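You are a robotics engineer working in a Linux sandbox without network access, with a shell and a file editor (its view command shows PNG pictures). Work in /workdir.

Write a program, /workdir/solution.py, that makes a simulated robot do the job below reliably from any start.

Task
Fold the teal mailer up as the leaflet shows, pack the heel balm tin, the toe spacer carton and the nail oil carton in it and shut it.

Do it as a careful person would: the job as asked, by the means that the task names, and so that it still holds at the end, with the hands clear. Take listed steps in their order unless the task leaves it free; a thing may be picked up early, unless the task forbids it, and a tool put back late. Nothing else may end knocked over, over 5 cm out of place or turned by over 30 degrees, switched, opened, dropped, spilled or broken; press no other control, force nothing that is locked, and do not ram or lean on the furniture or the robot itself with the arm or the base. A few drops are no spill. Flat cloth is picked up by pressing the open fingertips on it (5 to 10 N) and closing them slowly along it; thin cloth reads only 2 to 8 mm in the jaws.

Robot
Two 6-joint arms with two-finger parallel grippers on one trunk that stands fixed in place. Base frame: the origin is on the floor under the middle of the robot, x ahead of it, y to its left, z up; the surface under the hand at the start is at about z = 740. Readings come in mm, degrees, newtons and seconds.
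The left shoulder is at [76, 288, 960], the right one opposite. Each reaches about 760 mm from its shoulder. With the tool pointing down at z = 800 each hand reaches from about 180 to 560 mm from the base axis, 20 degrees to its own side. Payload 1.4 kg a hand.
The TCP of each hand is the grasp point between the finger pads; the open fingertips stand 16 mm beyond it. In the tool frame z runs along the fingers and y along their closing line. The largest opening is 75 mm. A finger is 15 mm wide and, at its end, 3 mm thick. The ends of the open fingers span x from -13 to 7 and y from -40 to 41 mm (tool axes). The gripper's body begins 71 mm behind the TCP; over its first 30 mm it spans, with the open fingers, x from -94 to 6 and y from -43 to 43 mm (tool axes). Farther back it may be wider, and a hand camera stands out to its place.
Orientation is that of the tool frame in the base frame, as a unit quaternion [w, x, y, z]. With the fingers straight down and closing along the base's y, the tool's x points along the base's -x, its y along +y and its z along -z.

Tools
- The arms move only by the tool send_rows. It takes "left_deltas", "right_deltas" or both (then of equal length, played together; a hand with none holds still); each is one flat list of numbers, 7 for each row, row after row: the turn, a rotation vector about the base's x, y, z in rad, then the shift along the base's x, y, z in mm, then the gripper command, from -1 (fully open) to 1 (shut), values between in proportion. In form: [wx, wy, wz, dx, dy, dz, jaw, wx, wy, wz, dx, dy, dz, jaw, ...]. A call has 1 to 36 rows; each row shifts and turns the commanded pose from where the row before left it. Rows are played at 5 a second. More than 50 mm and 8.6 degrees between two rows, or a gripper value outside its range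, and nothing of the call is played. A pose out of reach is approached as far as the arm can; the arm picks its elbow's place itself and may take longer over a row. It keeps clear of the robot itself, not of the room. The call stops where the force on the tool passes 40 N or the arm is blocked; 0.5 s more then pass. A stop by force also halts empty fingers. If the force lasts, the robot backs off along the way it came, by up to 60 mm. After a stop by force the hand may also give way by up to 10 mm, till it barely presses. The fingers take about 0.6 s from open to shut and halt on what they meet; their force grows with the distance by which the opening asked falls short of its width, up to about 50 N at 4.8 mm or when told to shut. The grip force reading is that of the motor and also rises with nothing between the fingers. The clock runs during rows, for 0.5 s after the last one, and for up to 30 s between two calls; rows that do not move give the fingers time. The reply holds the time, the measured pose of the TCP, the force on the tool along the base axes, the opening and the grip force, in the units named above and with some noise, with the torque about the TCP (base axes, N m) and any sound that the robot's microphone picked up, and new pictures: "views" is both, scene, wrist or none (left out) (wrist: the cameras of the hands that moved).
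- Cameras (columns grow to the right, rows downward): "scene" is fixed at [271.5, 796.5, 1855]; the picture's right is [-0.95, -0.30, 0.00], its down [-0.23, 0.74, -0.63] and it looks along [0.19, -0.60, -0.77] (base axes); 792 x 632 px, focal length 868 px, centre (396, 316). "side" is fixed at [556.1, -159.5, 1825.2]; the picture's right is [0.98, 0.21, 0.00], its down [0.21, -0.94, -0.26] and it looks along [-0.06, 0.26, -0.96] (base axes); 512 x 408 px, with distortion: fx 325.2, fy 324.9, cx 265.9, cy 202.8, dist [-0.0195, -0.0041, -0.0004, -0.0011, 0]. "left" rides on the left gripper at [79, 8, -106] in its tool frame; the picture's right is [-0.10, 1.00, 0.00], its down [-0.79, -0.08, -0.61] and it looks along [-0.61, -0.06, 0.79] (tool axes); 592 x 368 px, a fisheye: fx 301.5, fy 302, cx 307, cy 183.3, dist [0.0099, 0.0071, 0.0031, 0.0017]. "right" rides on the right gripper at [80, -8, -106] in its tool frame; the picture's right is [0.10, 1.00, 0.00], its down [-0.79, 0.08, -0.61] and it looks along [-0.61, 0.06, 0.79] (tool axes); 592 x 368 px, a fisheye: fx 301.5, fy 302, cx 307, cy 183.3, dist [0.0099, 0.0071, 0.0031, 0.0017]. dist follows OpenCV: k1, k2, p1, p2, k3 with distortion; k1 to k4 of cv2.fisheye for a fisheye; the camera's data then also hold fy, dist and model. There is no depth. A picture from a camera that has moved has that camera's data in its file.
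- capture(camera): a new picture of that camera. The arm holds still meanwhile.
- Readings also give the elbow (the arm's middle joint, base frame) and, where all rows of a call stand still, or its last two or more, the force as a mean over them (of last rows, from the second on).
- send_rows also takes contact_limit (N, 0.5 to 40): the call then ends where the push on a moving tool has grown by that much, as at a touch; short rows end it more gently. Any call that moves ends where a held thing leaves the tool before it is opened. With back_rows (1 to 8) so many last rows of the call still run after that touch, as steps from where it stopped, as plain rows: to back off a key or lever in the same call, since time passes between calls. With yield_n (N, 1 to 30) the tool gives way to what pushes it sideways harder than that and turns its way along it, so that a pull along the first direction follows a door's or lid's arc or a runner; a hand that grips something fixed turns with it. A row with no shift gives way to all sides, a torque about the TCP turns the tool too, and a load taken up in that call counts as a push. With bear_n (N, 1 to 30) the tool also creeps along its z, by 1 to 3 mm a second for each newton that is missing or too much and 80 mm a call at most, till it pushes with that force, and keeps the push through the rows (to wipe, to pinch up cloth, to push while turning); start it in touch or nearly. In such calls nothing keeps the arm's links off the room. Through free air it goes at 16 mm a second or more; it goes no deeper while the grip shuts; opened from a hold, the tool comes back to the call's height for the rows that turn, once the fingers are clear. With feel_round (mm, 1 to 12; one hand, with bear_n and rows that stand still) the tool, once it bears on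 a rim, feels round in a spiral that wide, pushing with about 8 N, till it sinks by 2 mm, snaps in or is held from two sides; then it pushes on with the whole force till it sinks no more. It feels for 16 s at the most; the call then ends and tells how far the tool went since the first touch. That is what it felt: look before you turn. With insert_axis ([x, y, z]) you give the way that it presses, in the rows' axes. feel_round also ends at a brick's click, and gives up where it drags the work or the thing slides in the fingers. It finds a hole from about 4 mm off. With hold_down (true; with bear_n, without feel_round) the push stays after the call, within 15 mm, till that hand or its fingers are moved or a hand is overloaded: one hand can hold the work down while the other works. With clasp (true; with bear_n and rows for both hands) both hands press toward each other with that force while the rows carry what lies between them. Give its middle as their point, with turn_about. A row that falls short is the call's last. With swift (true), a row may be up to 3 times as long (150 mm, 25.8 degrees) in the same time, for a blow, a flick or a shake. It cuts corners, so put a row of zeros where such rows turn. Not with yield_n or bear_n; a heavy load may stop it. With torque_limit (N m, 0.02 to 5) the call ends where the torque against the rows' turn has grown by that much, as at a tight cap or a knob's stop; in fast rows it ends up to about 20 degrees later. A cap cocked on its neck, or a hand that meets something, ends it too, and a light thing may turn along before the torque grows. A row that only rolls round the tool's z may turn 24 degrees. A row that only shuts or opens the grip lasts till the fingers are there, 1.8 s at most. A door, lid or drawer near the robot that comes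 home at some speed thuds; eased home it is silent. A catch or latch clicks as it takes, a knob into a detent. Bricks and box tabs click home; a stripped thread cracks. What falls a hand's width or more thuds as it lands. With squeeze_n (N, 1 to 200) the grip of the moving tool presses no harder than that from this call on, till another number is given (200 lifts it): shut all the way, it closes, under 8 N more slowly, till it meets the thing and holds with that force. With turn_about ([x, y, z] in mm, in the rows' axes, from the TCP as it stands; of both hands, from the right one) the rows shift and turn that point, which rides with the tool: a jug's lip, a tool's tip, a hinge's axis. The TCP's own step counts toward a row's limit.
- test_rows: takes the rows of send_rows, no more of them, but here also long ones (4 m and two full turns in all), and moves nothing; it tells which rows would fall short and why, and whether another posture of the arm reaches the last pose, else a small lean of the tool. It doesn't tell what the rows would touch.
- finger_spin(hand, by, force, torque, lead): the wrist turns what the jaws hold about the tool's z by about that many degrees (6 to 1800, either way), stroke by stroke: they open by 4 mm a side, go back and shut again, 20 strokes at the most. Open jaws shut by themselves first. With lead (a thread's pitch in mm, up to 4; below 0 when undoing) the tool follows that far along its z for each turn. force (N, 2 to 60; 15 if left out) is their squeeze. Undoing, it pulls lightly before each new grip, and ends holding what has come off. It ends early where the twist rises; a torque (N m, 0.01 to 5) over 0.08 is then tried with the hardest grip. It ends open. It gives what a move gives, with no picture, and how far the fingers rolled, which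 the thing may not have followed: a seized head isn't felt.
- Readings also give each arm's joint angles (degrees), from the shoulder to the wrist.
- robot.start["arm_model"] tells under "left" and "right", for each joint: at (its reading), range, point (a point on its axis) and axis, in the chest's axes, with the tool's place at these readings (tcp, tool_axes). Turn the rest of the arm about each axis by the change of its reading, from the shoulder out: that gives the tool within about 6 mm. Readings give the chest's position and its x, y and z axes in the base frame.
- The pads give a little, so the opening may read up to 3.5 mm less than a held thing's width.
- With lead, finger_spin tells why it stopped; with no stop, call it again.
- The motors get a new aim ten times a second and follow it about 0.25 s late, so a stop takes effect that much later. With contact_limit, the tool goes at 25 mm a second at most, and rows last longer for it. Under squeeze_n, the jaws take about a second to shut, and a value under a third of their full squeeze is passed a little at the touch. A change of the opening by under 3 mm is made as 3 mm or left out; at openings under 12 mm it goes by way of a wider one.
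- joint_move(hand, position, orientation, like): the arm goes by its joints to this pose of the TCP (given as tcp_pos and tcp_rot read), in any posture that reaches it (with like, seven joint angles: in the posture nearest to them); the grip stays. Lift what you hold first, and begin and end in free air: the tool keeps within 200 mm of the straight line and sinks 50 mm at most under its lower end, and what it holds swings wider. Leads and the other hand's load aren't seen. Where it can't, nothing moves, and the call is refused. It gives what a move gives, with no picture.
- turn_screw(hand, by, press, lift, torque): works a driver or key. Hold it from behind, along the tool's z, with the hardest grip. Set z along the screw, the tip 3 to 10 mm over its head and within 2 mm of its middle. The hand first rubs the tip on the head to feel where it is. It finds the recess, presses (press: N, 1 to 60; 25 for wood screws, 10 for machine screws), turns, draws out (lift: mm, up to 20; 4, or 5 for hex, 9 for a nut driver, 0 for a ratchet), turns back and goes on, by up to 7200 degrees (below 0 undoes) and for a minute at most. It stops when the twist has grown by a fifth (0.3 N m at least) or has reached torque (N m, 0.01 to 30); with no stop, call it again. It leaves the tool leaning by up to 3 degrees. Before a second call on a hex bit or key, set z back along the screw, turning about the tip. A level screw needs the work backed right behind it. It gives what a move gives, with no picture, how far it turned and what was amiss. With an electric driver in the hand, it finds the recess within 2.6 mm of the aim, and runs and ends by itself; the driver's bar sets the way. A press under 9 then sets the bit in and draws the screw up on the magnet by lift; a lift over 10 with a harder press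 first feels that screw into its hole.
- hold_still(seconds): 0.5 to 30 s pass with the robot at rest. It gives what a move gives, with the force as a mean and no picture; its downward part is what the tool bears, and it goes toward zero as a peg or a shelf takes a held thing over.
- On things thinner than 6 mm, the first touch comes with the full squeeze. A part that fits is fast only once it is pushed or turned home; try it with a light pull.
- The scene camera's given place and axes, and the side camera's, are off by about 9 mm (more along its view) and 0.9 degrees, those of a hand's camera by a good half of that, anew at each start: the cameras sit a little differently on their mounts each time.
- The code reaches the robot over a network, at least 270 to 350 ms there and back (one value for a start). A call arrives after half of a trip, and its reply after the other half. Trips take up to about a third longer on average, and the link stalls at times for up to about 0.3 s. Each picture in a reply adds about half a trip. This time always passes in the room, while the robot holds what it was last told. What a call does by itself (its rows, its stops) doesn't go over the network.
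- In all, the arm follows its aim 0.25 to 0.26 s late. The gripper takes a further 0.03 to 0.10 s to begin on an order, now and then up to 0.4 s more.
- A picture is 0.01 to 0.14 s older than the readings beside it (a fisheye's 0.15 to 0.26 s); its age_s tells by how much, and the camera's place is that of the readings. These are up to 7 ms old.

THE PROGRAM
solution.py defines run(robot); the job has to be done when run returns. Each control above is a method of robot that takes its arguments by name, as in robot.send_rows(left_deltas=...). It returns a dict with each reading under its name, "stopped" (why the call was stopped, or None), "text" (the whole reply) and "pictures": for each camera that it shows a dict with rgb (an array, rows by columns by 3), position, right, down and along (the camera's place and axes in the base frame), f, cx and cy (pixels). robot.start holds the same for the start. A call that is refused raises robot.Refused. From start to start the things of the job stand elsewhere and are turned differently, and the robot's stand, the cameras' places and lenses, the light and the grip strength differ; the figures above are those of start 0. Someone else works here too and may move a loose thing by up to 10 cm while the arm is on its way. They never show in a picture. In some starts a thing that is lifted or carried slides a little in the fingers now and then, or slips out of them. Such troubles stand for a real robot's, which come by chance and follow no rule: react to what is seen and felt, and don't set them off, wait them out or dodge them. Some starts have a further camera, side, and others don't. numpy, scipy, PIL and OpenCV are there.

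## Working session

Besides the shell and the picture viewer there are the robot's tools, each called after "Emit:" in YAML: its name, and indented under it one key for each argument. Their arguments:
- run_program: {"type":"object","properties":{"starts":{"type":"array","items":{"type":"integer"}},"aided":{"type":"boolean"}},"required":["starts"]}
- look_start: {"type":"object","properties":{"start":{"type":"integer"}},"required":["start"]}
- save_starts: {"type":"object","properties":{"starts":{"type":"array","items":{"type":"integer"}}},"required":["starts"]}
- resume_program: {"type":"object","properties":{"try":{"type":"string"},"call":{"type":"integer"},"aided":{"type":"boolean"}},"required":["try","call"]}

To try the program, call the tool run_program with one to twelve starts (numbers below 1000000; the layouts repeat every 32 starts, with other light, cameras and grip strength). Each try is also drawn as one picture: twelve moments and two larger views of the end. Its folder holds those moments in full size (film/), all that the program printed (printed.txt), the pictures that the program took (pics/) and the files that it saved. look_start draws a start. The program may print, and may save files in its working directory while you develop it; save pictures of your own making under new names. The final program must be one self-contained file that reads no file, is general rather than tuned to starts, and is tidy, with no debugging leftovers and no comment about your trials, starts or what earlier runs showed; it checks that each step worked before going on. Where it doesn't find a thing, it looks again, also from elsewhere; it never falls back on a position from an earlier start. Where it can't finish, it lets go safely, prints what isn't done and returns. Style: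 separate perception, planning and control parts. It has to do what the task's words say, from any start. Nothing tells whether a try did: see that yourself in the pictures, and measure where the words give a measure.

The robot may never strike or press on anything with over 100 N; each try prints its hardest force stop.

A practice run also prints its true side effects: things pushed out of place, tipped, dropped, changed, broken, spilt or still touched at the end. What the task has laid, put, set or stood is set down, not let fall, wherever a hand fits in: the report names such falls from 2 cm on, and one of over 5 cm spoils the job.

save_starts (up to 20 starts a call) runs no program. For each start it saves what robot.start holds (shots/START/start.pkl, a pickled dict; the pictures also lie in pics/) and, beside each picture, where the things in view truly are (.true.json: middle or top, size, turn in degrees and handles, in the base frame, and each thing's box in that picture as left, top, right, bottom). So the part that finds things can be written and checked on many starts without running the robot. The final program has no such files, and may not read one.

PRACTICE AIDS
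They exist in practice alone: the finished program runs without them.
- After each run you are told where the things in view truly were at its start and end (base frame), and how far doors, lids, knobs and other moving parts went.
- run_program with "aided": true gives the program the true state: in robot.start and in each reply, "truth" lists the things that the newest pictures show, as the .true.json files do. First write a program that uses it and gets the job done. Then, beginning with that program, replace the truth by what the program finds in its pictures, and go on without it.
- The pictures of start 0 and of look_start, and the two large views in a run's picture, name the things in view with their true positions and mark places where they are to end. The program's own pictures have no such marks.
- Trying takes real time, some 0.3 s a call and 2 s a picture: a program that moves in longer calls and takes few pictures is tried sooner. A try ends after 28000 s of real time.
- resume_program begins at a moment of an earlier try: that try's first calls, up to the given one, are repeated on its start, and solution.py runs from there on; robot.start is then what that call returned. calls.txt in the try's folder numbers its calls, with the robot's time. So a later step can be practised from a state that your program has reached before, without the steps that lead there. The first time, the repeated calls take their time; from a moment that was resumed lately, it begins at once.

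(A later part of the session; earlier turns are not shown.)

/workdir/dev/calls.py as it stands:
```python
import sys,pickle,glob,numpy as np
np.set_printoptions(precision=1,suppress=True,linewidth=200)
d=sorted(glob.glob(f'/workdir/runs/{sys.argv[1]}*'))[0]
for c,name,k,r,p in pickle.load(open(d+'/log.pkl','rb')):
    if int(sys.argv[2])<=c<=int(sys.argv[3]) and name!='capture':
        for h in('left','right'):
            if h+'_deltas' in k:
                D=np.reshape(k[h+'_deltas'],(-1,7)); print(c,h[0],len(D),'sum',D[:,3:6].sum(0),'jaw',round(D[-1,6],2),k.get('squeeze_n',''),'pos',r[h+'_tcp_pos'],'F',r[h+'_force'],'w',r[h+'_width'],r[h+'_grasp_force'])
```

View /workdir/v/a.png

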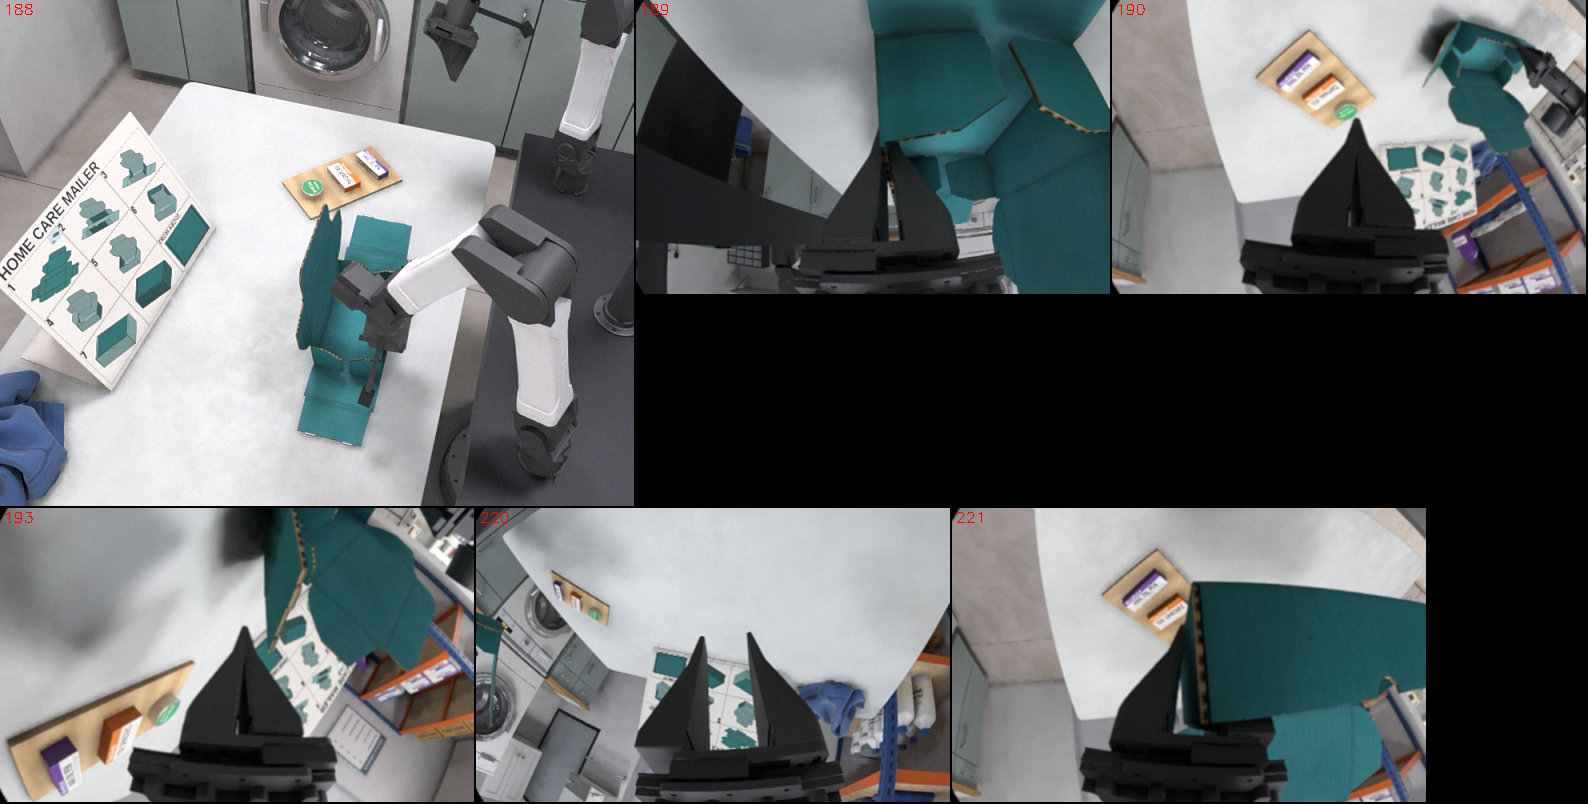

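```bash
cd /workdir && for r in 029 030 031 032 033 034; do echo "== $r"; grep -n -B3 -A2 "click" runs/${r}_start0/printed.txt | cut -c1-170 | head -12; done; echo; tail -12 runs/030_start0/printed.txt | cut -c1-170; tail -12 runs/031_start0/printed.txt | cut -c1-170
```

```text
== 029
== 030
== 031
== 032
== 033
10-squeeze 10
11-231 move r at [ -4.1 -99.8  36. ] short [ 3.9 -3.3  3.3] F [ 0.4 -0.1  0.3] w 9.2
12-     [232] true [382.6  73.    3. ] fr=91.1 ba=90.7 LFE=-6.9 RFE=90.0 RBE=90.0 RO=90.4 RT=68.7 RI=111.3 tilt 0 | plan RO=90.0 RT=90.0 RI=90.0
13:   TEXT 233 ['heard: click, click']
14-233 move r at [ -4.1 -99.8  36. ] short [ 6.9 -3.3  5. ] F [-1.5 -0.7 12.1] w 9.2
15-     [234] true [382.2  73.    2.8] fr=91.1 ba=90.7 LFE=-6.9 RFE=90.0 RBE=90.0 RO=90.4 RT=79.6 RI=100.7 tilt 0 | plan RO=90.0 RT=90.0 RI=90.0
== 034

     [225] true [379.6  76.6   2.5] fr=85 ba=82 LFE=-7 RFE=89 RBE=89 RO=88 RT=72 RI=69 tilt 0 | plan RO=90 RT=68 RI=68
226 move r at [ 10.  -75.3  24.2] short [ 3.4 -7.3  1.1] F [-0.2 -0.4  0.8] w 31.7
     [228] true [379.6  76.2   2.5] fr=85 ba=82 LFE=-7 RFE=89 RBE=89 RO=88 RT=71 RI=83 tilt 0 | plan RO=90 RT=78 RI=78
229 move r at [ 10.  -86.8  19.3] short [ 2.1 -5.6 -0.1] F [-2.4 -1.7  2.5] w 18.0
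     [231] true [379.8  76.4   2.7] fr=85 ba=82 LFE=-7 RFE=90 RBE=89 RO=89 RT=71 RI=99 tilt 0 | plan RO=90 RT=85 RI=85
232 move r at [ 10.  -99.8  18. ] short [ 0.8 -4.5 -0.2] F [-0.3  1.4  8.1] w 8.6
     [234] true [380.   76.8   2.8] fr=85 ba=83 LFE=-7 RFE=90 RBE=90 RO=90 RT=68 RI=112 tilt 0 | plan RO=90 RT=90 RI=90
235 move r at [ 10.  -99.8  18. ] short [-0.4 -4.8  0.1] F [ 2.   3.2 -0.9] w 26.6
     [237] true [380.   76.2   2.8] fr=85 ba=83 LFE=-7 RFE=90 RBE=89 RO=89 RT=65 RI=104 tilt 0 | plan RO=90 RT=90 RI=90
238 move r at [-25.2 -99.8  84.2] short [ 0.3 -0.7  1.9] F [ 2.   2.3 -1.8] w 26.4
     [240] true [378.8  74.    2.1] fr=85 ba=81 LFE=-7 RFE=89 RBE=88 RO=55 RT=41 RI=64 tilt 0 | plan RO=90 RT=90 RI=90
calls 240 time 293.2
  File "solution.py", line 1251, in script
    set_hold(m,'left',92.)
    ~~~~~~~~^^^^^^^^^^^^^^
  File "solution.py", line 1006, in set_hold
    m.move(hand, clamped(name, fork, radius, angle))
                 ~~~~~~~^^^^^^^^^^^^^^^^^^^^^^^^^^^
  File "solution.py", line 750, in clamped
    return Way(fork.on_panel(angle, radius), fork.axes(90. - angle), fork.outer(0.),
               ^^^^^^^^^^^^^
AttributeError: 'dict' object has no attribute 'on_panel'

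calls 190 time 257.3
```

```bash
cd /workdir && uniq /tmp/dry.txt | awk '!s[$0]++' | cut -c1-150
```

```text
1 ok [] 27s robot 577s calls 196 pics 141 [420 120 100] [360 210  -6] [380  90   0]
  2 pry_up Ltrunk=-24@3/13 REFUSED at [306 136  15]
2 ok [] 28s robot 613s calls 209 pics 151 [385 156  25] [420 120 100] [370 170  -3] [380  70   0] [400  85   3]
  3 carry Ltrunk=-0@0/30 REFUSED at [405 256 -37]
3 ok [] 33s robot 599s calls 204 pics 146 [398 188  55] [420 140 100] [390 250   0] [380 110   0]
4 ok [] 29s robot 618s calls 211 pics 148 [420 120 100] [370  90   0] [400  85   3] [390  85   3]
5 ok [] 27s robot 595s calls 204 pics 146 [420 120 100] [370 170  -3] [380  70   0] [400  85   3]
6 ok [] 33s robot 584s calls 196 pics 141 [420 140 100] [360 170  -6] [380  90   0]
7 ok [] 28s robot 572s calls 195 pics 138 [420 120 100] [380  90   0]
  8 pry_up Ltrunk=-8@3/13 REFUSED at [355 279   1]
8 ok [] 31s robot 593s calls 201 pics 146 [385 260   1] [420 160 100] [360 230  -3] [380 110   0]
9 ok [] 23s robot 590s calls 203 pics 143 [420 120 100] [380  70   0] [400  85   3]
10 ok [] 25s robot 596s calls 203 pics 143 [420 120 100] [360  90  -3] [400  85   3]
11 ok [] 25s robot 568s calls 195 pics 138 [420 120 100] [380  90   0]
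  12 pry_up Lik=3@7/13 REFUSED at [432  80 -20]
12 ok [] 32s robot 607s calls 208 pics 148 [405  80 -20] [420 120 100] [380  70   0] [400  85   3]
13 ok [] 24s robot 593s calls 203 pics 143 [420 120 100] [380 110   0] [400  85   3]
  14 pry_up Ltrunk=-4@3/13 REFUSED at [333 173 -14]
14 ok [] 33s robot 609s calls 208 pics 148 [385 173 -29] [420 120 100] [390 150   0] [400  85   3]
  15 pry_up Lik=4@7/13 REFUSED at [435 121 -25]
15 ok [] 27s robot 615s calls 208 pics 148 [405 121 -25] [420 120 100] [370  90   0] [400  85   3]
16 ok [] 29s robot 595s calls 204 pics 146 [420 120 100] [400 190   3] [380  70   0] [400  85   3]
  17 carry Lik=2@32/33 REFUSED at [461 253 -36]
17 ok [] 31s robot 626s calls 212 pics 151 [412 187  66] [420 140 100] [370 190   0] [380  70   0] [400  85   3]
18 ok [] 30s robot 572s calls 195 pics 138 [470 120 100] [420  70   0]
19 ok [] 27s robot 594s calls 203 pics 143 [420 120 100] [370 110  -3] [400  85   3]
20 ok [] 29s robot 601s calls 203 pics 143 [420 120 100] [380  70   0] [400  85   3]
21 ok [] 31s robot 577s calls 196 pics 141 [420 120 100] [360 190  -9] [380  90   0]
  22 pack Rik=-28@0/22 REFUSED at [420  70   0]
pack the heel balm tin: there is no room to pack
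22 LEFT ['pack the heel balm tin'] 73s robot 428s calls 147 pics 142 [470 120 100] [420  70   0]
23 ok [] 29s robot 595s calls 203 pics 143 [420 120 100] [380  70   0] [400  85   3]
24 ok [] 30s robot 594s calls 203 pics 143 [420 120 100] [380  70   0] [400  85   3]
25 ok [] 26s robot 594s calls 204 pics 146 [420 120 100] [380 170   0] [380  70   0] [400  85   3]
  26 pack Rblk=-7@17/22 at [400  85   3]
26 ok [] 29s robot 597s calls 203 pics 143 [420 120 100] [370 130  -3] [400  85   3]
27 ok [] 25s robot 594s calls 203 pics 143 [420 120 100] [380 150   0] [400  85   3]
28 ok [] 26s robot 602s calls 204 pics 146 [420 120 100] [380 210   0] [380  70   0] [400  85   3]
29 ok [] 29s robot 595s calls 204 pics 146 [420 120 100] [390 170   0] [380  70   0] [400  85   3]
30 ok [] 31s robot 574s calls 195 pics 138 [420 120 100] [380  90   0]
31 ok [] 30s robot 601s calls 204 pics 146 [420 120 100] [380 170   0] [380  70   0] [400  85   3]
```

```bash
cd /workdir && python3 dev/calls.py 040 9 15; python3 dev/calls.py 040 30 36; for r in 012 013 014 015 016 017; do echo "== $r"; head -12 runs/${r}_start0/printed.txt | cut -c1-150 | grep -v '^calls' | head -8; done
```

```text
9 l 17 sum [ -25.4 -419.7 -240.4] jaw -1.0  pos [285.0, -49.4, 794.0] F [-1.0, 2.8, 0.6] w 75.0 0.1
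12 l 13 sum [-31.2  24.7 -77.1] jaw -1.0  pos [281.8, -51.9, 760.6] F [3.1, 1.2, 19.5] w 74.6 0.0
13 l 6 sum [9.3 1.8 0.8] jaw 1.0 10.0 pos [281.9, -51.4, 760.4] F [-0.1, -0.8, 19.3] w 66.2 6.2
14 l 17 sum [47.7 -3.9 14.9] jaw 1.0  pos [307.5, -43.8, 772.1] F [3.9, -4.7, 10.6] w 35.9 0.0
15 l 12 sum [-19.1 -24.7  88.5] jaw -1.0  pos [291.0, -51.1, 809.1] F [-2.9, 3.9, -1.5] w 75.0 0.0
30 l 17 sum [ -24.6 -400.9 -238.9] jaw -1.0  pos [288.0, -31.9, 793.1] F [-0.1, 0.2, -0.2] w 75.0 0.1
33 l 13 sum [-31.1  22.3 -74.6] jaw -1.0  pos [284.0, -34.4, 760.5] F [2.8, 0.5, 19.2] w 74.6 0.1
34 l 6 sum [9.2 1.4 0.9] jaw 1.0 10.0 pos [282.6, -34.3, 760.2] F [-1.8, 0.5, 19.1] w 61.8 6.1
35 l 17 sum [48.5 -4.9 14.2] jaw 1.0  pos [301.1, -30.5, 779.9] F [-4.9, 0.3, 13.0] w 59.2 6.9
36 l 12 sum [-19.5 -22.1  86.1] jaw -1.0  pos [293.3, -34.9, 808.8] F [1.0, -1.4, -2.6] w 75.0 0.1
== 012
13  l at [ -0.4 213.3  56.8] err [-0.4 -2.7  1.8] [-0.7  0.3 -0.1] F [ 2.3  2.2 -0.4] w 75.0 
       M [357.0, 34.0, 741.0] 14.0 0, left inner wall=14, left wall top=14, left outer wall=14
14  l at [ -0.8 192.8  59. ] err [-0.8 -2.2  4. ] [-0.1  0.5  0.1] F [0.3 4.3 5.1] w 75.0 
       M [357.0, 34.0, 741.0] 14.0 0, left inner wall=16, left wall top=50
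15  l at [  0.1 151.1  64.2] err [  0.1 -18.9  14.2] [-4.6  1.1 -0.1] F [-2.3  1.9  6.5] w 74.8 
       M [357.0, 34.0, 741.0] 14.0 0, left inner wall=16, left wall top=88
16  l at [ -1.7 214.9  19.1] err [-1.7 -0.1 -0.9] [-0.5  0.5 -0.3] F [-0.3  0.3  0.9] w 75.0 
       M [357.0, 34.0, 741.0] 14.0 0, left inner wall=4, left wall top=44
== 013
1  l at [ 53.4 137.4   1.2] err [-0.6  2.4 -1.6] [ 0.3  0.5 -0.1] F [-0.5 -1.7 14. ] w 49.9 
2  l at [ 65.2 190.1   2.6] err [  5.4 -20.8  -0.2] [-4.5 -0.9  1.1] F [ 1.2 -5.   9.5] w 49.5 
3  l at [ 59.3 208.4  62.2] err [-0.5 -2.5 -0.6] [-0.9  0.3  1. ] F [-0.4  0.4 -1.6] w 49.9 
       M [354.0, 78.0, 742.0] 17.0 0
5  l at [238.5 115.8  40. ] err [ 0.5  0.8 -0. ] [-0.   0.1 -0. ] F [-5.5  1.5  0.3] w 59.0 
6  r at [-47.7 -19.3  28.9] err [0. 0. 0.] [0. 0. 0.] F [-0.4  0.5  2. ] w 0.0 ["right hand out of reach, approached as far as the arm can: row 25 (ro
== 014
1  l at [-0.9 41.7  3. ] err [-0.9  1.7  0.2] [ 0.1  0.7 -0.1] F [-0.9  0.3 13.6] w 0.0 
2  l at [33.9 62.8  2.4] err [-6.1  2.8 -0.4] [0.1 2.6 0.2] F [-6.7 -1.4 11.9] w 0.0 
       M [378.0, 58.0, 741.0] 12.0 0
3  l at [69.4 83.3  2. ] err [-10.6   3.3  -0.8] [-0.1  2.9  0. ] F [-6.9 -0.9 10.8] w 0.0 
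       M [401.0, 82.0, 741.0] 9.0 0
4  l at [79.4 79.1 49.1] err [-0.6 -0.9 -0.9] [-0.8  0.4 -0.1] F [ 0.3  0.2 -1. ] w 0.0 
       M [402.0, 83.0, 741.0] 9.0 0
6  r at [ -9.9 -64.   -8.8] err [ -9.9  -4.  -11.8] [-1.7  1.3  0.5] F [-2.1 -2.3 34.5] w 0.0 
== 015
left hand would fall short: row 26, 27, 28, 29, 30, 31, 32, 33, 34 (row 26: the arm would meet the robot's body; short by 8.0 mm and 0.0 degrees; no c
left hand would fall short: row 25, 26, 27, 28, 29, 30, 31, 32, 33, 34 (row 25: the arm would meet the robot's body; short by 8.0 mm and 0.0 degrees; 
left hand would fall short: row 24, 25, 26, 27, 28, 29, 30, 31, 32, 33, 34 (row 24: the arm would meet the robot's body; short by 11.0 mm and 0.0 degr
== 016
1 travel r at [-169.4 -362.9  222.3] short [ 0.2  2.  -1.1] F [ 2.5 -0.3  1.2] w 75.0
2 travel l at [  4.4 333.9 222.3] short [ 0.8  0.6 -1.7] F [ 2.2 -0.4  1.3] w 75.0
   [4] look: place [356.7  34.   14. ] was [357.  34.  14.]  tilt 0
== pry_up from call 4 room 17 (0.0s) {'lean': 3, 'along': -50, 'camera': 1, 'tilt': 38}
5 travel l at [-54.5 -50.   37.8] short [ 1.  -0.5 -1.7] F [-0.9  3.   0. ] w 75.0
   [7] look: place [356.6  34.   13.9] was [356.7  34.   14. ]  tilt 0
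8 move l at [-54.5 -50.    2.8] short [ 6.  -0.4 -6.2] F [ 1.2  0.2 20.4] w 74.8
     [9] true [356.6  34.   13.9]  tilt 0
== 017
1 travel r at [-169.4 -362.9  222.3] short [ 0.7  1.8 -1.5] F [ 2.5 -0.4  1. ] w 75.0
2 travel l at [  4.4 333.9 222.3] short [ 0.1  0.6 -1.7] F [ 2.2 -0.3  1.9] w 75.0
   [4] look: place [356.7  34.   14. ] was [357.  34.  14.]  tilt 0
== pry_up from call 4 room 17 (0.0s) {'lean': 3, 'along': -50, 'camera': 1, 'tilt': 38}
5 travel l at [-54.5 -50.   37.8] short [ 1.1 -0.8 -1.7] F [-2.4  3.3  0.5] w 75.0
   [7] look: place [356.6  34.   13.9] was [356.7  34.   14. ]  tilt 0
8 move l at [-54.5 -50.    2.8] short [ 6.  -0.8 -6.4] F [ 1.7  0.4 20.9] w 74.6
     [9] true [356.6  34.   13.9]  tilt 0
```

```bash
cd /workdir && tail -14 runs/032_start0/printed.txt | cut -c1-150; echo; head -9 runs/033_start0/printed.txt | cut -c1-150; echo; sed -n 14,31p runs/036_start0/printed.txt | cut -c1-150; python3 dev/calls.py 040 20 25
```

```text
     [207] true [382.8  76.8   3.3] fr=91 ba=91 LFE=-7 RFE=89 RBE=89 RO=27 RT=9 RI=8 tilt 0 | plan RO=28 RT=2 RI=2
208 move r at [   7.9 -100.4  113.2] short [ 0.7 -5.6 -1.9] F [-0.4 -1.6 -1.3] w 0.0
     [210] true [382.8  76.9   3.4] fr=91 LFE=-7 RFE=89 RBE=89 RO=87 RT=7 RI=6 tilt 0 | plan RO=88 RT=5 RI=5
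211 move r at [  7.9 -50.   65.7] short [ 3.4 -0.5  9. ] F [-1.2 -2.3  2.5] w 64.2
     [213] true [382.8  76.8   3.3] fr=91 ba=91 LFE=-7 RFE=90 RBE=90 RO=89 RT=96 RI=11 tilt 0 | plan RO=91 RT=48 RI=48
214 move r at [  7.9 -86.8  19.3] short [ -0.4 -11.5  -4. ] F [-3.7 -4.5  6. ] w 21.8
     [216] true [383.   77.    3.5] fr=91 ba=91 LFE=-7 RFE=90 RBE=90 RO=90 RT=90 RI=72 tilt 0 | plan RO=90 RT=85 RI=85
217 move r at [  7.9 -99.8  18. ] short [-4.5 -7.4 -5.3] F [-1.2  2.   7.8] w 8.6
     [219] true [384.4  77.8   4.2] fr=91 ba=91 LFE=-7 RFE=90 RBE=90 RO=90 RT=70 RI=110 tilt 0 | plan RO=90 RT=90 RI=90
220 move r at [  7.9 -99.8  18. ] short [ 1.3 -0.3  2.9] F [0.6 2.  0.6] w 25.5
     [222] true [384.4  77.2   4.2] fr=91 ba=91 LFE=-7 RFE=90 RBE=90 RO=90 RT=69 RI=109 tilt 0 | plan RO=90 RT=90 RI=90
223 move r at [-42.4 -99.8  73.7] short [-0.3 -2.  -1.3] F [ 2.   2.8 -0.7] w 25.5
     [225] true [384.   77.    3.9] fr=91 ba=91 LFE=-7 RFE=90 RBE=90 RO=90 RT=69 RI=109 tilt 0 | plan RO=90 RT=90 RI=90
calls 225 time 292.7

223 move r at [ -4.1 -99.8  36. ] short [-0.4 -2.1  0.4] F [ 3.2  2.  -1.3] w 25.5
     [224] true [384.   77.    3.9] fr=91.1 ba=90.7 LFE=-6.9 RFE=89.6 RBE=89.6 RO=89.9 RT=69.3 RI=109.3 tilt 0 | plan RO=90.0 RT=90.0 RI=90.0
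squeeze 4
225 move r at [ -4.1 -99.8  36. ] short [ 1.3 -6.1  0.7] F [ 1.5 -0.7  0.5] w 10.1
     [226] true [383.6  76.    3.6] fr=91.2 ba=90.7 LFE=-6.9 RFE=89.6 RBE=89.6 RO=89.9 RT=69.3 RI=109.4 tilt 0 | plan RO=90.0 RT=90.0 RI=90.0
227 move r at [ -4.1 -99.8  36. ] short [ 7.3 -5.7 12.4] F [1.  1.3 6.1] w 10.3
     [228] true [383.6  76.    3.6] fr=91.1 ba=90.7 LFE=-6.9 RFE=89.6 RBE=89.6 RO=89.9 RT=69.3 RI=109.3 tilt 0 | plan RO=90.0 RT=90.0 RI=90.0
229 move r at [ -4.1 -99.8  36. ] short [ 4.6 -1.5  4.7] F [ 0.   0.3 -1.3] w 26.4
     [230] true [382.4  73.    3. ] fr=91.1 ba=90.7 LFE=-6.9 RFE=89.6 RBE=89.6 RO=89.9 RT=69.4 RI=109.2 tilt 0 | plan RO=90.0 RT=90.0 RI=90.0

268 move l at [-8.  50.  65.7] short [ 3.3 -1.2  5.1] F [-2.2  1.1  2.2] w 64.2
     [269] true [392.  81.   4.] LFE=89 LBE=89 LO=88 LT=84 LI=12 RFE=90 RBE=90 RO=90 RT=79 RI=101 tilt 0 | plan RO=90 RT=79 RI=101
270 move l at [-8.  75.3 24.2] short [1.1 1.9 2. ] F [-3.   2.7  3.4] w 31.5
     [271] true [392.3  80.9   4.2] fr=88 LFE=90 LBE=90 LO=89 LT=98 LI=53 RFE=90 RBE=90 RO=90 RT=79 RI=101 tilt 0 | plan RO=90 RT=79 RI=101
   TEXT 272 ['stopped in row 1 (left hand): the held thing left the tool; the commanded pose is now the measured one']
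273 move l at [-8. 84. 13.] short [-1.   2.7 -1.6] F [-3.4  2.6  7.3] w 22.2
     [274] true [393.3  80.1   4.1] fr=88 LFE=90 LBE=90 LO=89 LT=89 LI=75 RFE=90 RBE=90 RO=90 RT=79 RI=101 tilt 0 | plan RO=90 RT=79 RI=101
275 move l at [-8.  99.8 13. ] short [-2.6  2.6 -1. ] F [-1.5  2.8  3.5] w 8.6
     [276] true [394.3  79.    3.6] fr=88 LFE=90 LBE=90 LO=90 LT=73 LI=108 RFE=90 RBE=90 RO=90 RT=79 RI=101 tilt 0 | plan RO=90 RT=79 RI=101
277 move l at [-8.  99.8 35. ] short [0.3 2.8 0.7] F [ 0.8 -0.4 -1.5] w 20.5
     [278] true [394.3  79.    3.6] fr=88 LFE=90 LBE=90 LO=90 LT=77 LI=102 RFE=90 RBE=90 RO=90 RT=79 RI=101 tilt 0 | plan RO=90 RT=79 RI=101
279 move l at [-8.  99.8 35. ] short [-0.4  2.5 -0.3] F [ 0.7 -0.   0.2] w 9.2
     [280] true [394.3  79.    4. ] LFE=90 LBE=90 LO=90 LT=78 LI=102 RFE=90 RBE=90 RO=90 RT=79 RI=101 tilt 0 | plan RO=90 RT=79 RI=101
   TEXT 281 ['heard: click, click']
281 move l at [-8.  99.8 23. ] short [-1.7  1.2  1.4] F [-0.9  0.2 15.1] w 9.2
     [282] true [394.3  78.    3.6] fr=89 LFE=90 LBE=90 LO=90 LT=83 LI=98 RFE=90 RBE=90 RO=90 RT=79 RI=102 tilt 0 | plan RO=90 RT=79 RI=101
283 move l at [-8.  99.8 23. ] short [-3.1  1.7  2.8] F [-2.1 -0.2  9.1] w 8.6
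     [284] true [394.3  78.    3.6] fr=89 LFE=90 LBE=90 LO=90 LT=83 LI=98 RFE=90 RBE=90 RO=90 RT=79 RI=102 tilt 0 | plan RO=90 RT=79 RI=101
20 l 14 sum [  72.1 -323.8 -239.9] jaw -1.0  pos [386.0, 46.4, 793.2] F [-3.0, 2.1, 0.7] w 75.0 0.0
23 l 8 sum [-15.4  11.9 -57.5] jaw -1.0  pos [383.5, 45.3, 759.7] F [-0.2, 2.2, 11.6] w 74.8 0.0
24 l 10 sum [27.1 37.7  9.1] jaw -1.0  pos [400.9, 72.1, 760.5] F [4.1, -5.8, 6.6] w 74.8 0.1
25 l 5 sum [ 12.8 -10.5  59.6] jaw -1.0  pos [407.4, 82.0, 795.7] F [-1.4, -0.1, -1.3] w 75.0 0.0
```

```bash
cd /workdir && sed -n '/# fold up the front wall @53/,/@65/p;/# fold up the back wall @90/,/@112/p' runs/040_start0/trace.txt | cut -c1-100 | grep '~'; grep -h "ba=" runs/025_start0/printed.txt runs/026_start0/printed.txt | cut -c1-120 | tail -14
```

```text
      ~54 travel l at [-124 45 61] short [2 -4 3] w 44.0
      ~57 move l at [-94 45 16] short [-8 -1 -6] w 2.2
      ~58 move l at [-73 45 29] short [-0 1 1] w 2.2
      ~59 move l at [-36 45 16] short [-1 1 -4] w 2.9
      ~60 move l at [-67 45 30] short [-3 -0 2] w 2.2
      ~61 move l at [-66 45 85] short [-3 -1 4] w 23.8
      ~62 travel l at [231 38 271] short [-3 1 3] w 23.8
      ~91 move r at [-42 42 108] short [2 -1 4] w 0.0
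      ~92 travel r at [-477 198 271] short [1 -1 -0] w 0.0
      ~93 travel r at [-88 51 43] short [-0 -1 -0] w 0.0
      ~96 move r at [-68 51 23] short [-2 -1 -1] w 0.0
      ~97 travel l at [252 51 121] short [1 -4 1] w 0.0
      ~100 move l at [198 51 116] short [1 -1 -0] w 0.0
      ~101 move l at [12 51 49] short [1 -6 2] w 0.0
      ~102 move r at [-128 51 38] short [3 -2 3] w 0.0
      ~103 travel r at [-482 193 271] short [1 -1 -2] w 0.0
      ~104 move l at [1 51 25] short [-2 -6 -16] w 0.0
      ~105 move l at [1 51 25] short [1 -6 -13] w 0.0
      ~106 move l at [1 51 25] short [2 -7 -11] w 0.0
      ~107 move l at [44 51 73] short [3 -1 -2] w 0.0
      ~108 move l at [129 51 103] short [-2 -0 0] w 0.0
      ~109 travel l at [224 38 271] short [-2 -2 -0] w 0.0
   [80] look: place [382.  141.3  91.9] was [382.  141.2  92.1] fr=78 ba=43 LFE=-7 RFE=-7 tilt 0
     [82] true [382.  141.3  91.9] fr=78 ba=43 LFE=-7 RFE=-7 tilt 0
     [84] true [381.  137.6  93. ] fr=86 ba=134 LFE=-7 tilt 0
     [86] true [381.2 136.   93.3] fr=78 ba=133 LFE=-7 tilt 0
     [89] true [381.9 134.4  93.6] fr=78 ba=138 LFE=-7 LBE=-4 tilt 0
     [91] true [384.6 117.9  97.1] fr=77 ba=85 LFE=-7 tilt 0
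     [93] true [384.6 118.   97.2] fr=77 ba=76 tilt 0
   [96] look: place [384.6 117.8  97. ] was [382.  141.3  91.9] ba=76 LFE=-7 tilt 0
   [99] look: place [384.6 118.   97.2] was [384.6 117.8  97. ] fr=77 ba=76 LFE=-7 RFE=-7 tilt 0
   [104] look: place [363.2  64.    2.8] was [360.  60.   0.] fr=84 ba=65 LFE=-7 tilt 0
   [107] look: place [362.6  63.8   2.5] was [363.2  64.    2.8] fr=84 ba=65 LFE=-7 RFE=-7 tilt 0
     [109] true [362.8  63.6   2.2] fr=84 ba=65 LFE=-7 RFE=172 tilt 0
     [111] true [362.4  63.6   2. ] fr=84 ba=65 LFE=-7 RFE=92 tilt 0
   [114] look: place [362.4  63.6   2. ] was [362.6  63.8   2.5] fr=84 ba=65 LFE=-7 RFE=92 tilt 0
```

```bash
cd /workdir && sed -n '/# lock the right side wall @171/,/@190/p' runs/040_start0/trace.txt | cut -c1-100; python3 dev/calls.py 040 173 178; head -14 runs/032_start0/printed.txt | cut -c1-140;  head -12 runs/031_start0/printed.txt | cut -c1-140; grep -o "ba=[0-9]*" runs/029_start0/printed.txt runs/028_start0/printed.txt | tr '\n' ' ' | sed 's#runs/##g;s#_start0/printed.txt##g' | cut -c1-600
```

```text
# lock the right side wall @171 t=402 real=840
 = stand_back_wall Rbox=-3@3/8 lean_u=11 lean_v=65 camera=188 side=-1 
      ~173 travel r at [109 -124 58] short [5 -3 1] w 0.0
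   [175] look r 0.94 [388 80 2] err [3 -10 -1]  
      ~176 move r at [61 -88 48] short [3 0 9] w 0.0
      ~177 move r at [109 -124 58] short [1 2 5] w 0.0
      ~178 move l at [-61 63 29] short [-1 1 -5] w 2.4
 = raise_side_wall Lbox=4@1/21 lean=30 along=-9 side=-1 
      ~179 travel r at [-9 -262 47] short [0 -1 6] w 0.0
   [181] look r 0.88 [388 80 1] err [3 -12 -1] fr=92(-0) ba=84(+0) 
      ~182 move l at [-61 70 35] short [-3 1 -4] w 2.4
      ~183 move r at [-9 -212 12] short [1 -2 1] w 0.0
      ~184 move r at [-9 -201 56] short [-1 -3 -3] w 0.0
      ~185 move l at [-61 64 28] short [-3 2 -5] w 2.4
      ~186 move r at [-9 -226 82] short [-2 1 -2] w 0.0
      ~187 travel r at [-66 -429 271] short [-0 -1 -5] w 0.0
   [190] look lr 0.94 [391 81 2] err [3 -11 -1]  
# lock the right side wall @190 t=440 real=942
173 r 3 sum [0. 0. 0.] jaw 1.0  pos [508.0, -57.1, 809.2] F [-4.4, -0.3, 1.3] w 0.0 34.9
176 r 9 sum [-57.8  36.9  -3.3] jaw 1.0  pos [458.8, -24.8, 798.5] F [5.0, -1.4, -2.7] w 0.0 35.1
177 r 3 sum [ 59.9 -42.5   7.1] jaw 1.0  pos [512.0, -61.1, 811.7] F [-8.3, 1.2, 2.1] w 0.0 34.9
178 l 2 sum [11.4 -0.3 -1.4] jaw 1.0  pos [328.7, 137.8, 788.3] F [-3.6, 2.2, 10.8] w 2.4 49.7
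191 move l at [-60.6  63.   28.6] short [-0.  -1.3 -3. ] F [-3.9  3.   9.6] w 2.4
     [192] true [378.2  74.4   2.2] fr=92 ba=91 LFE=-7 LBE=-26 RBE=89 tilt 0 | plan RO=0 RT=-0 RI=0
== roll_side_wall from call 192 room 4 (1.8s) {'lean': 42, 'along': 8, 'first_lean': 39, 'side': -1}
   [194] look: place [378.4  74.4   2.4] was [378.6  74.8   2.5] fr=92 ba=91 LFE=-7 LBE=-26 RBE=89 tilt 0
195 travel r at [   7.9 -262.    47. ] short [ 6.8 -2.9 -1.2] F [ 1.6  0.  -1.6] w 0.0
196 move l at [-60.3  69.6  35.6] short [-3.  -1.4 -3.7] F [ 1.9 -0.7  2.9] w 2.4
     [198] true [382.4  77.4   3.1] fr=91 ba=91 LFE=-10 LBE=-26 LO=7 LT=2 tilt 10 | plan RO=0 RT=-0 RI=0
199 move r at [   7.9 -212.    12. ] short [ 1.8 -2.8  2. ] F [ 0.7 -2.2  2.7] w 0.0
     [201] true [382.4  77.6   3.1] fr=91 ba=91 LFE=-10 LBE=-26 LO=7 LT=2 RFE=89 RBE=89 tilt 10 | plan RO=20 RT=-0 RI=0
202 move r at [   7.9 -200.7   56.3] short [-0.2 -4.7 -2.7] F [ 1.3 -0.6 -5.1] w 0.0
     [204] true [382.6  77.6   3.1] fr=91 ba=91 LFE=-10 LBE=-26 LO=7 LT=2 RFE=89 RBE=89 RO=11 RT=6 RI=5 tilt 10 | plan RO=28 RT=2 RI=2
205 move l at [-60.3  63.4  28.6] short [-2.3 -1.6 -2.9] F [-1.3  4.5  7.9] w 2.4
     [207] true [382.8  76.8   3.3] fr=91 ba=91 LFE=-7 RFE=89 RBE=89 RO=27 RT=9 RI=8 tilt 0 | plan RO=28 RT=2 RI=2
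208 move r at [   7.9 -100.4  113.2] short [ 0.7 -5.6 -1.9] F [-0.4 -1.6 -1.3] w 0.0
== stand_back_wall from call 183 room 5 (0.7s) {'lean_u': 12, 'lean_v': 62, 'camera': 179, 'side': -1}
184 travel r at [  95.9 -123.    65.1] short [-0.4 -0.6  2. ] F [-8.6  0.4  2.4] w 0.0
   [186] look: place [378.6  74.8   2.5] was [378.6  75.    2.6] fr=85 ba=78 LFE=-7 RBE=89 tilt 0
187 move r at [ 61.3 -88.   47.9] short [ 4.  -0.8  4. ] F [ 5.3 -0.5 -0.4] w 0.0
     [188] true [378.2  74.4   2.2] fr=85 ba=92 LFE=-7 RFE=89 RBE=89 tilt 0 | plan RO=0 RT=-0 RI=0
189 move r at [  95.9 -123.    65.1] short [0.7 1.3 0.6] F [-9.1 -0.   1.8] w 0.0
     [190] true [378.2  74.    2.1] fr=85 ba=91 LFE=-7 RBE=89 tilt 0 | plan RO=0 RT=-0 RI=0
Traceback (most recent call last):
  File "solution.py", line 1221, in dev_run
    try: script(m)
         ~~~~~~^^^
  File "solution.py", line 1251, in script
029:ba=80 029:ba=80 029:ba=80 029:ba=80 029:ba=80 029:ba=84 029:ba=90 029:ba=88 029:ba=89 029:ba=91 029:ba=87 029:ba=91 029:ba=83 029:ba=89 029:ba=80 029:ba=85 029:ba=76 029:ba=78 029:ba=72 029:ba=78 029:ba=70 029:ba=78 029:ba=75 029:ba=78 029:ba=79 029:ba=78 029:ba=80 029:ba=78 029:ba=80 029:ba=78 029:ba=80 028:ba=91 028:ba=80 028:ba=80 028:ba=80 028:ba=80 028:ba=80 028:ba=80 028:ba=92 028:ba=91 028:ba=91 
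```

```bash
cd /workdir && ls && wc -l src/*.py dev/*.py && cat mk.sh last.sh
```

```text
dev
last.sh
mk.sh
pics
runs
shots
solution.py
src
src_ctx7
start0
tab.py
v
    98 src/10_geom.py
   115 src/20_arm.py
   137 src/30_mailer.py
   269 src/40_sight.py
   114 src/42_sight2.py
   111 src/44_things.py
   338 src/50_plan.py
    67 src/52_places.py
   439 src/55_moves.py
   162 src/56_moves2.py
   236 src/60_control.py
   242 src/70_job.py
     7 src/90_main.py
   321 dev/L.py
    17 dev/body.py
     8 dev/calls.py
    31 dev/cam.py
    90 dev/ctl0.py
    50 dev/dry.py
    24 dev/e1.py
    11 dev/e10.py
    17 dev/e11.py
    13 dev/e12.py
    11 dev/e13.py
    21 dev/e14.py
    14 dev/e15.py
    18 dev/e16.py
    14 dev/e17.py
    12 dev/e18.py
    12 dev/e19.py
    20 dev/e2.py
    14 dev/e20.py
    17 dev/e3.py
    20 dev/e4.py
    16 dev/e5.py
    27 dev/e6.py
    12 dev/e7.py
    30 dev/e8.py
    20 dev/e9.py
    31 dev/fake.py
    13 dev/fitplate.py
    32 dev/geo.py
   131 dev/harness.py
   111 dev/harness_old.py
    31 dev/kin.py
     9 dev/lay.py
    43 dev/lib0.py
    30 dev/maps.py
    65 dev/model0.py
    11 dev/mont.py
    51 dev/off.py
    15 dev/pic.py
    36 dev/pv.py
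    15 dev/runlib.py
     4 dev/sub.py
    23 dev/t1.py
    24 dev/t2.py
    18 dev/top.py
    45 dev/viz.py
  3933 total
# usage: sh mk.sh 'python settings'
cd /workdir; cat src/[0-8]*.py dev/harness.py > solution.py; printf '%s\n' "$1" >> solution.py; python3 -c "exec(open('solution.py').read())"
cd /workdir; D=$(ls -d runs/${1}* | tail -1); echo $D; grep -v '^      ~' $D/trace.txt
```

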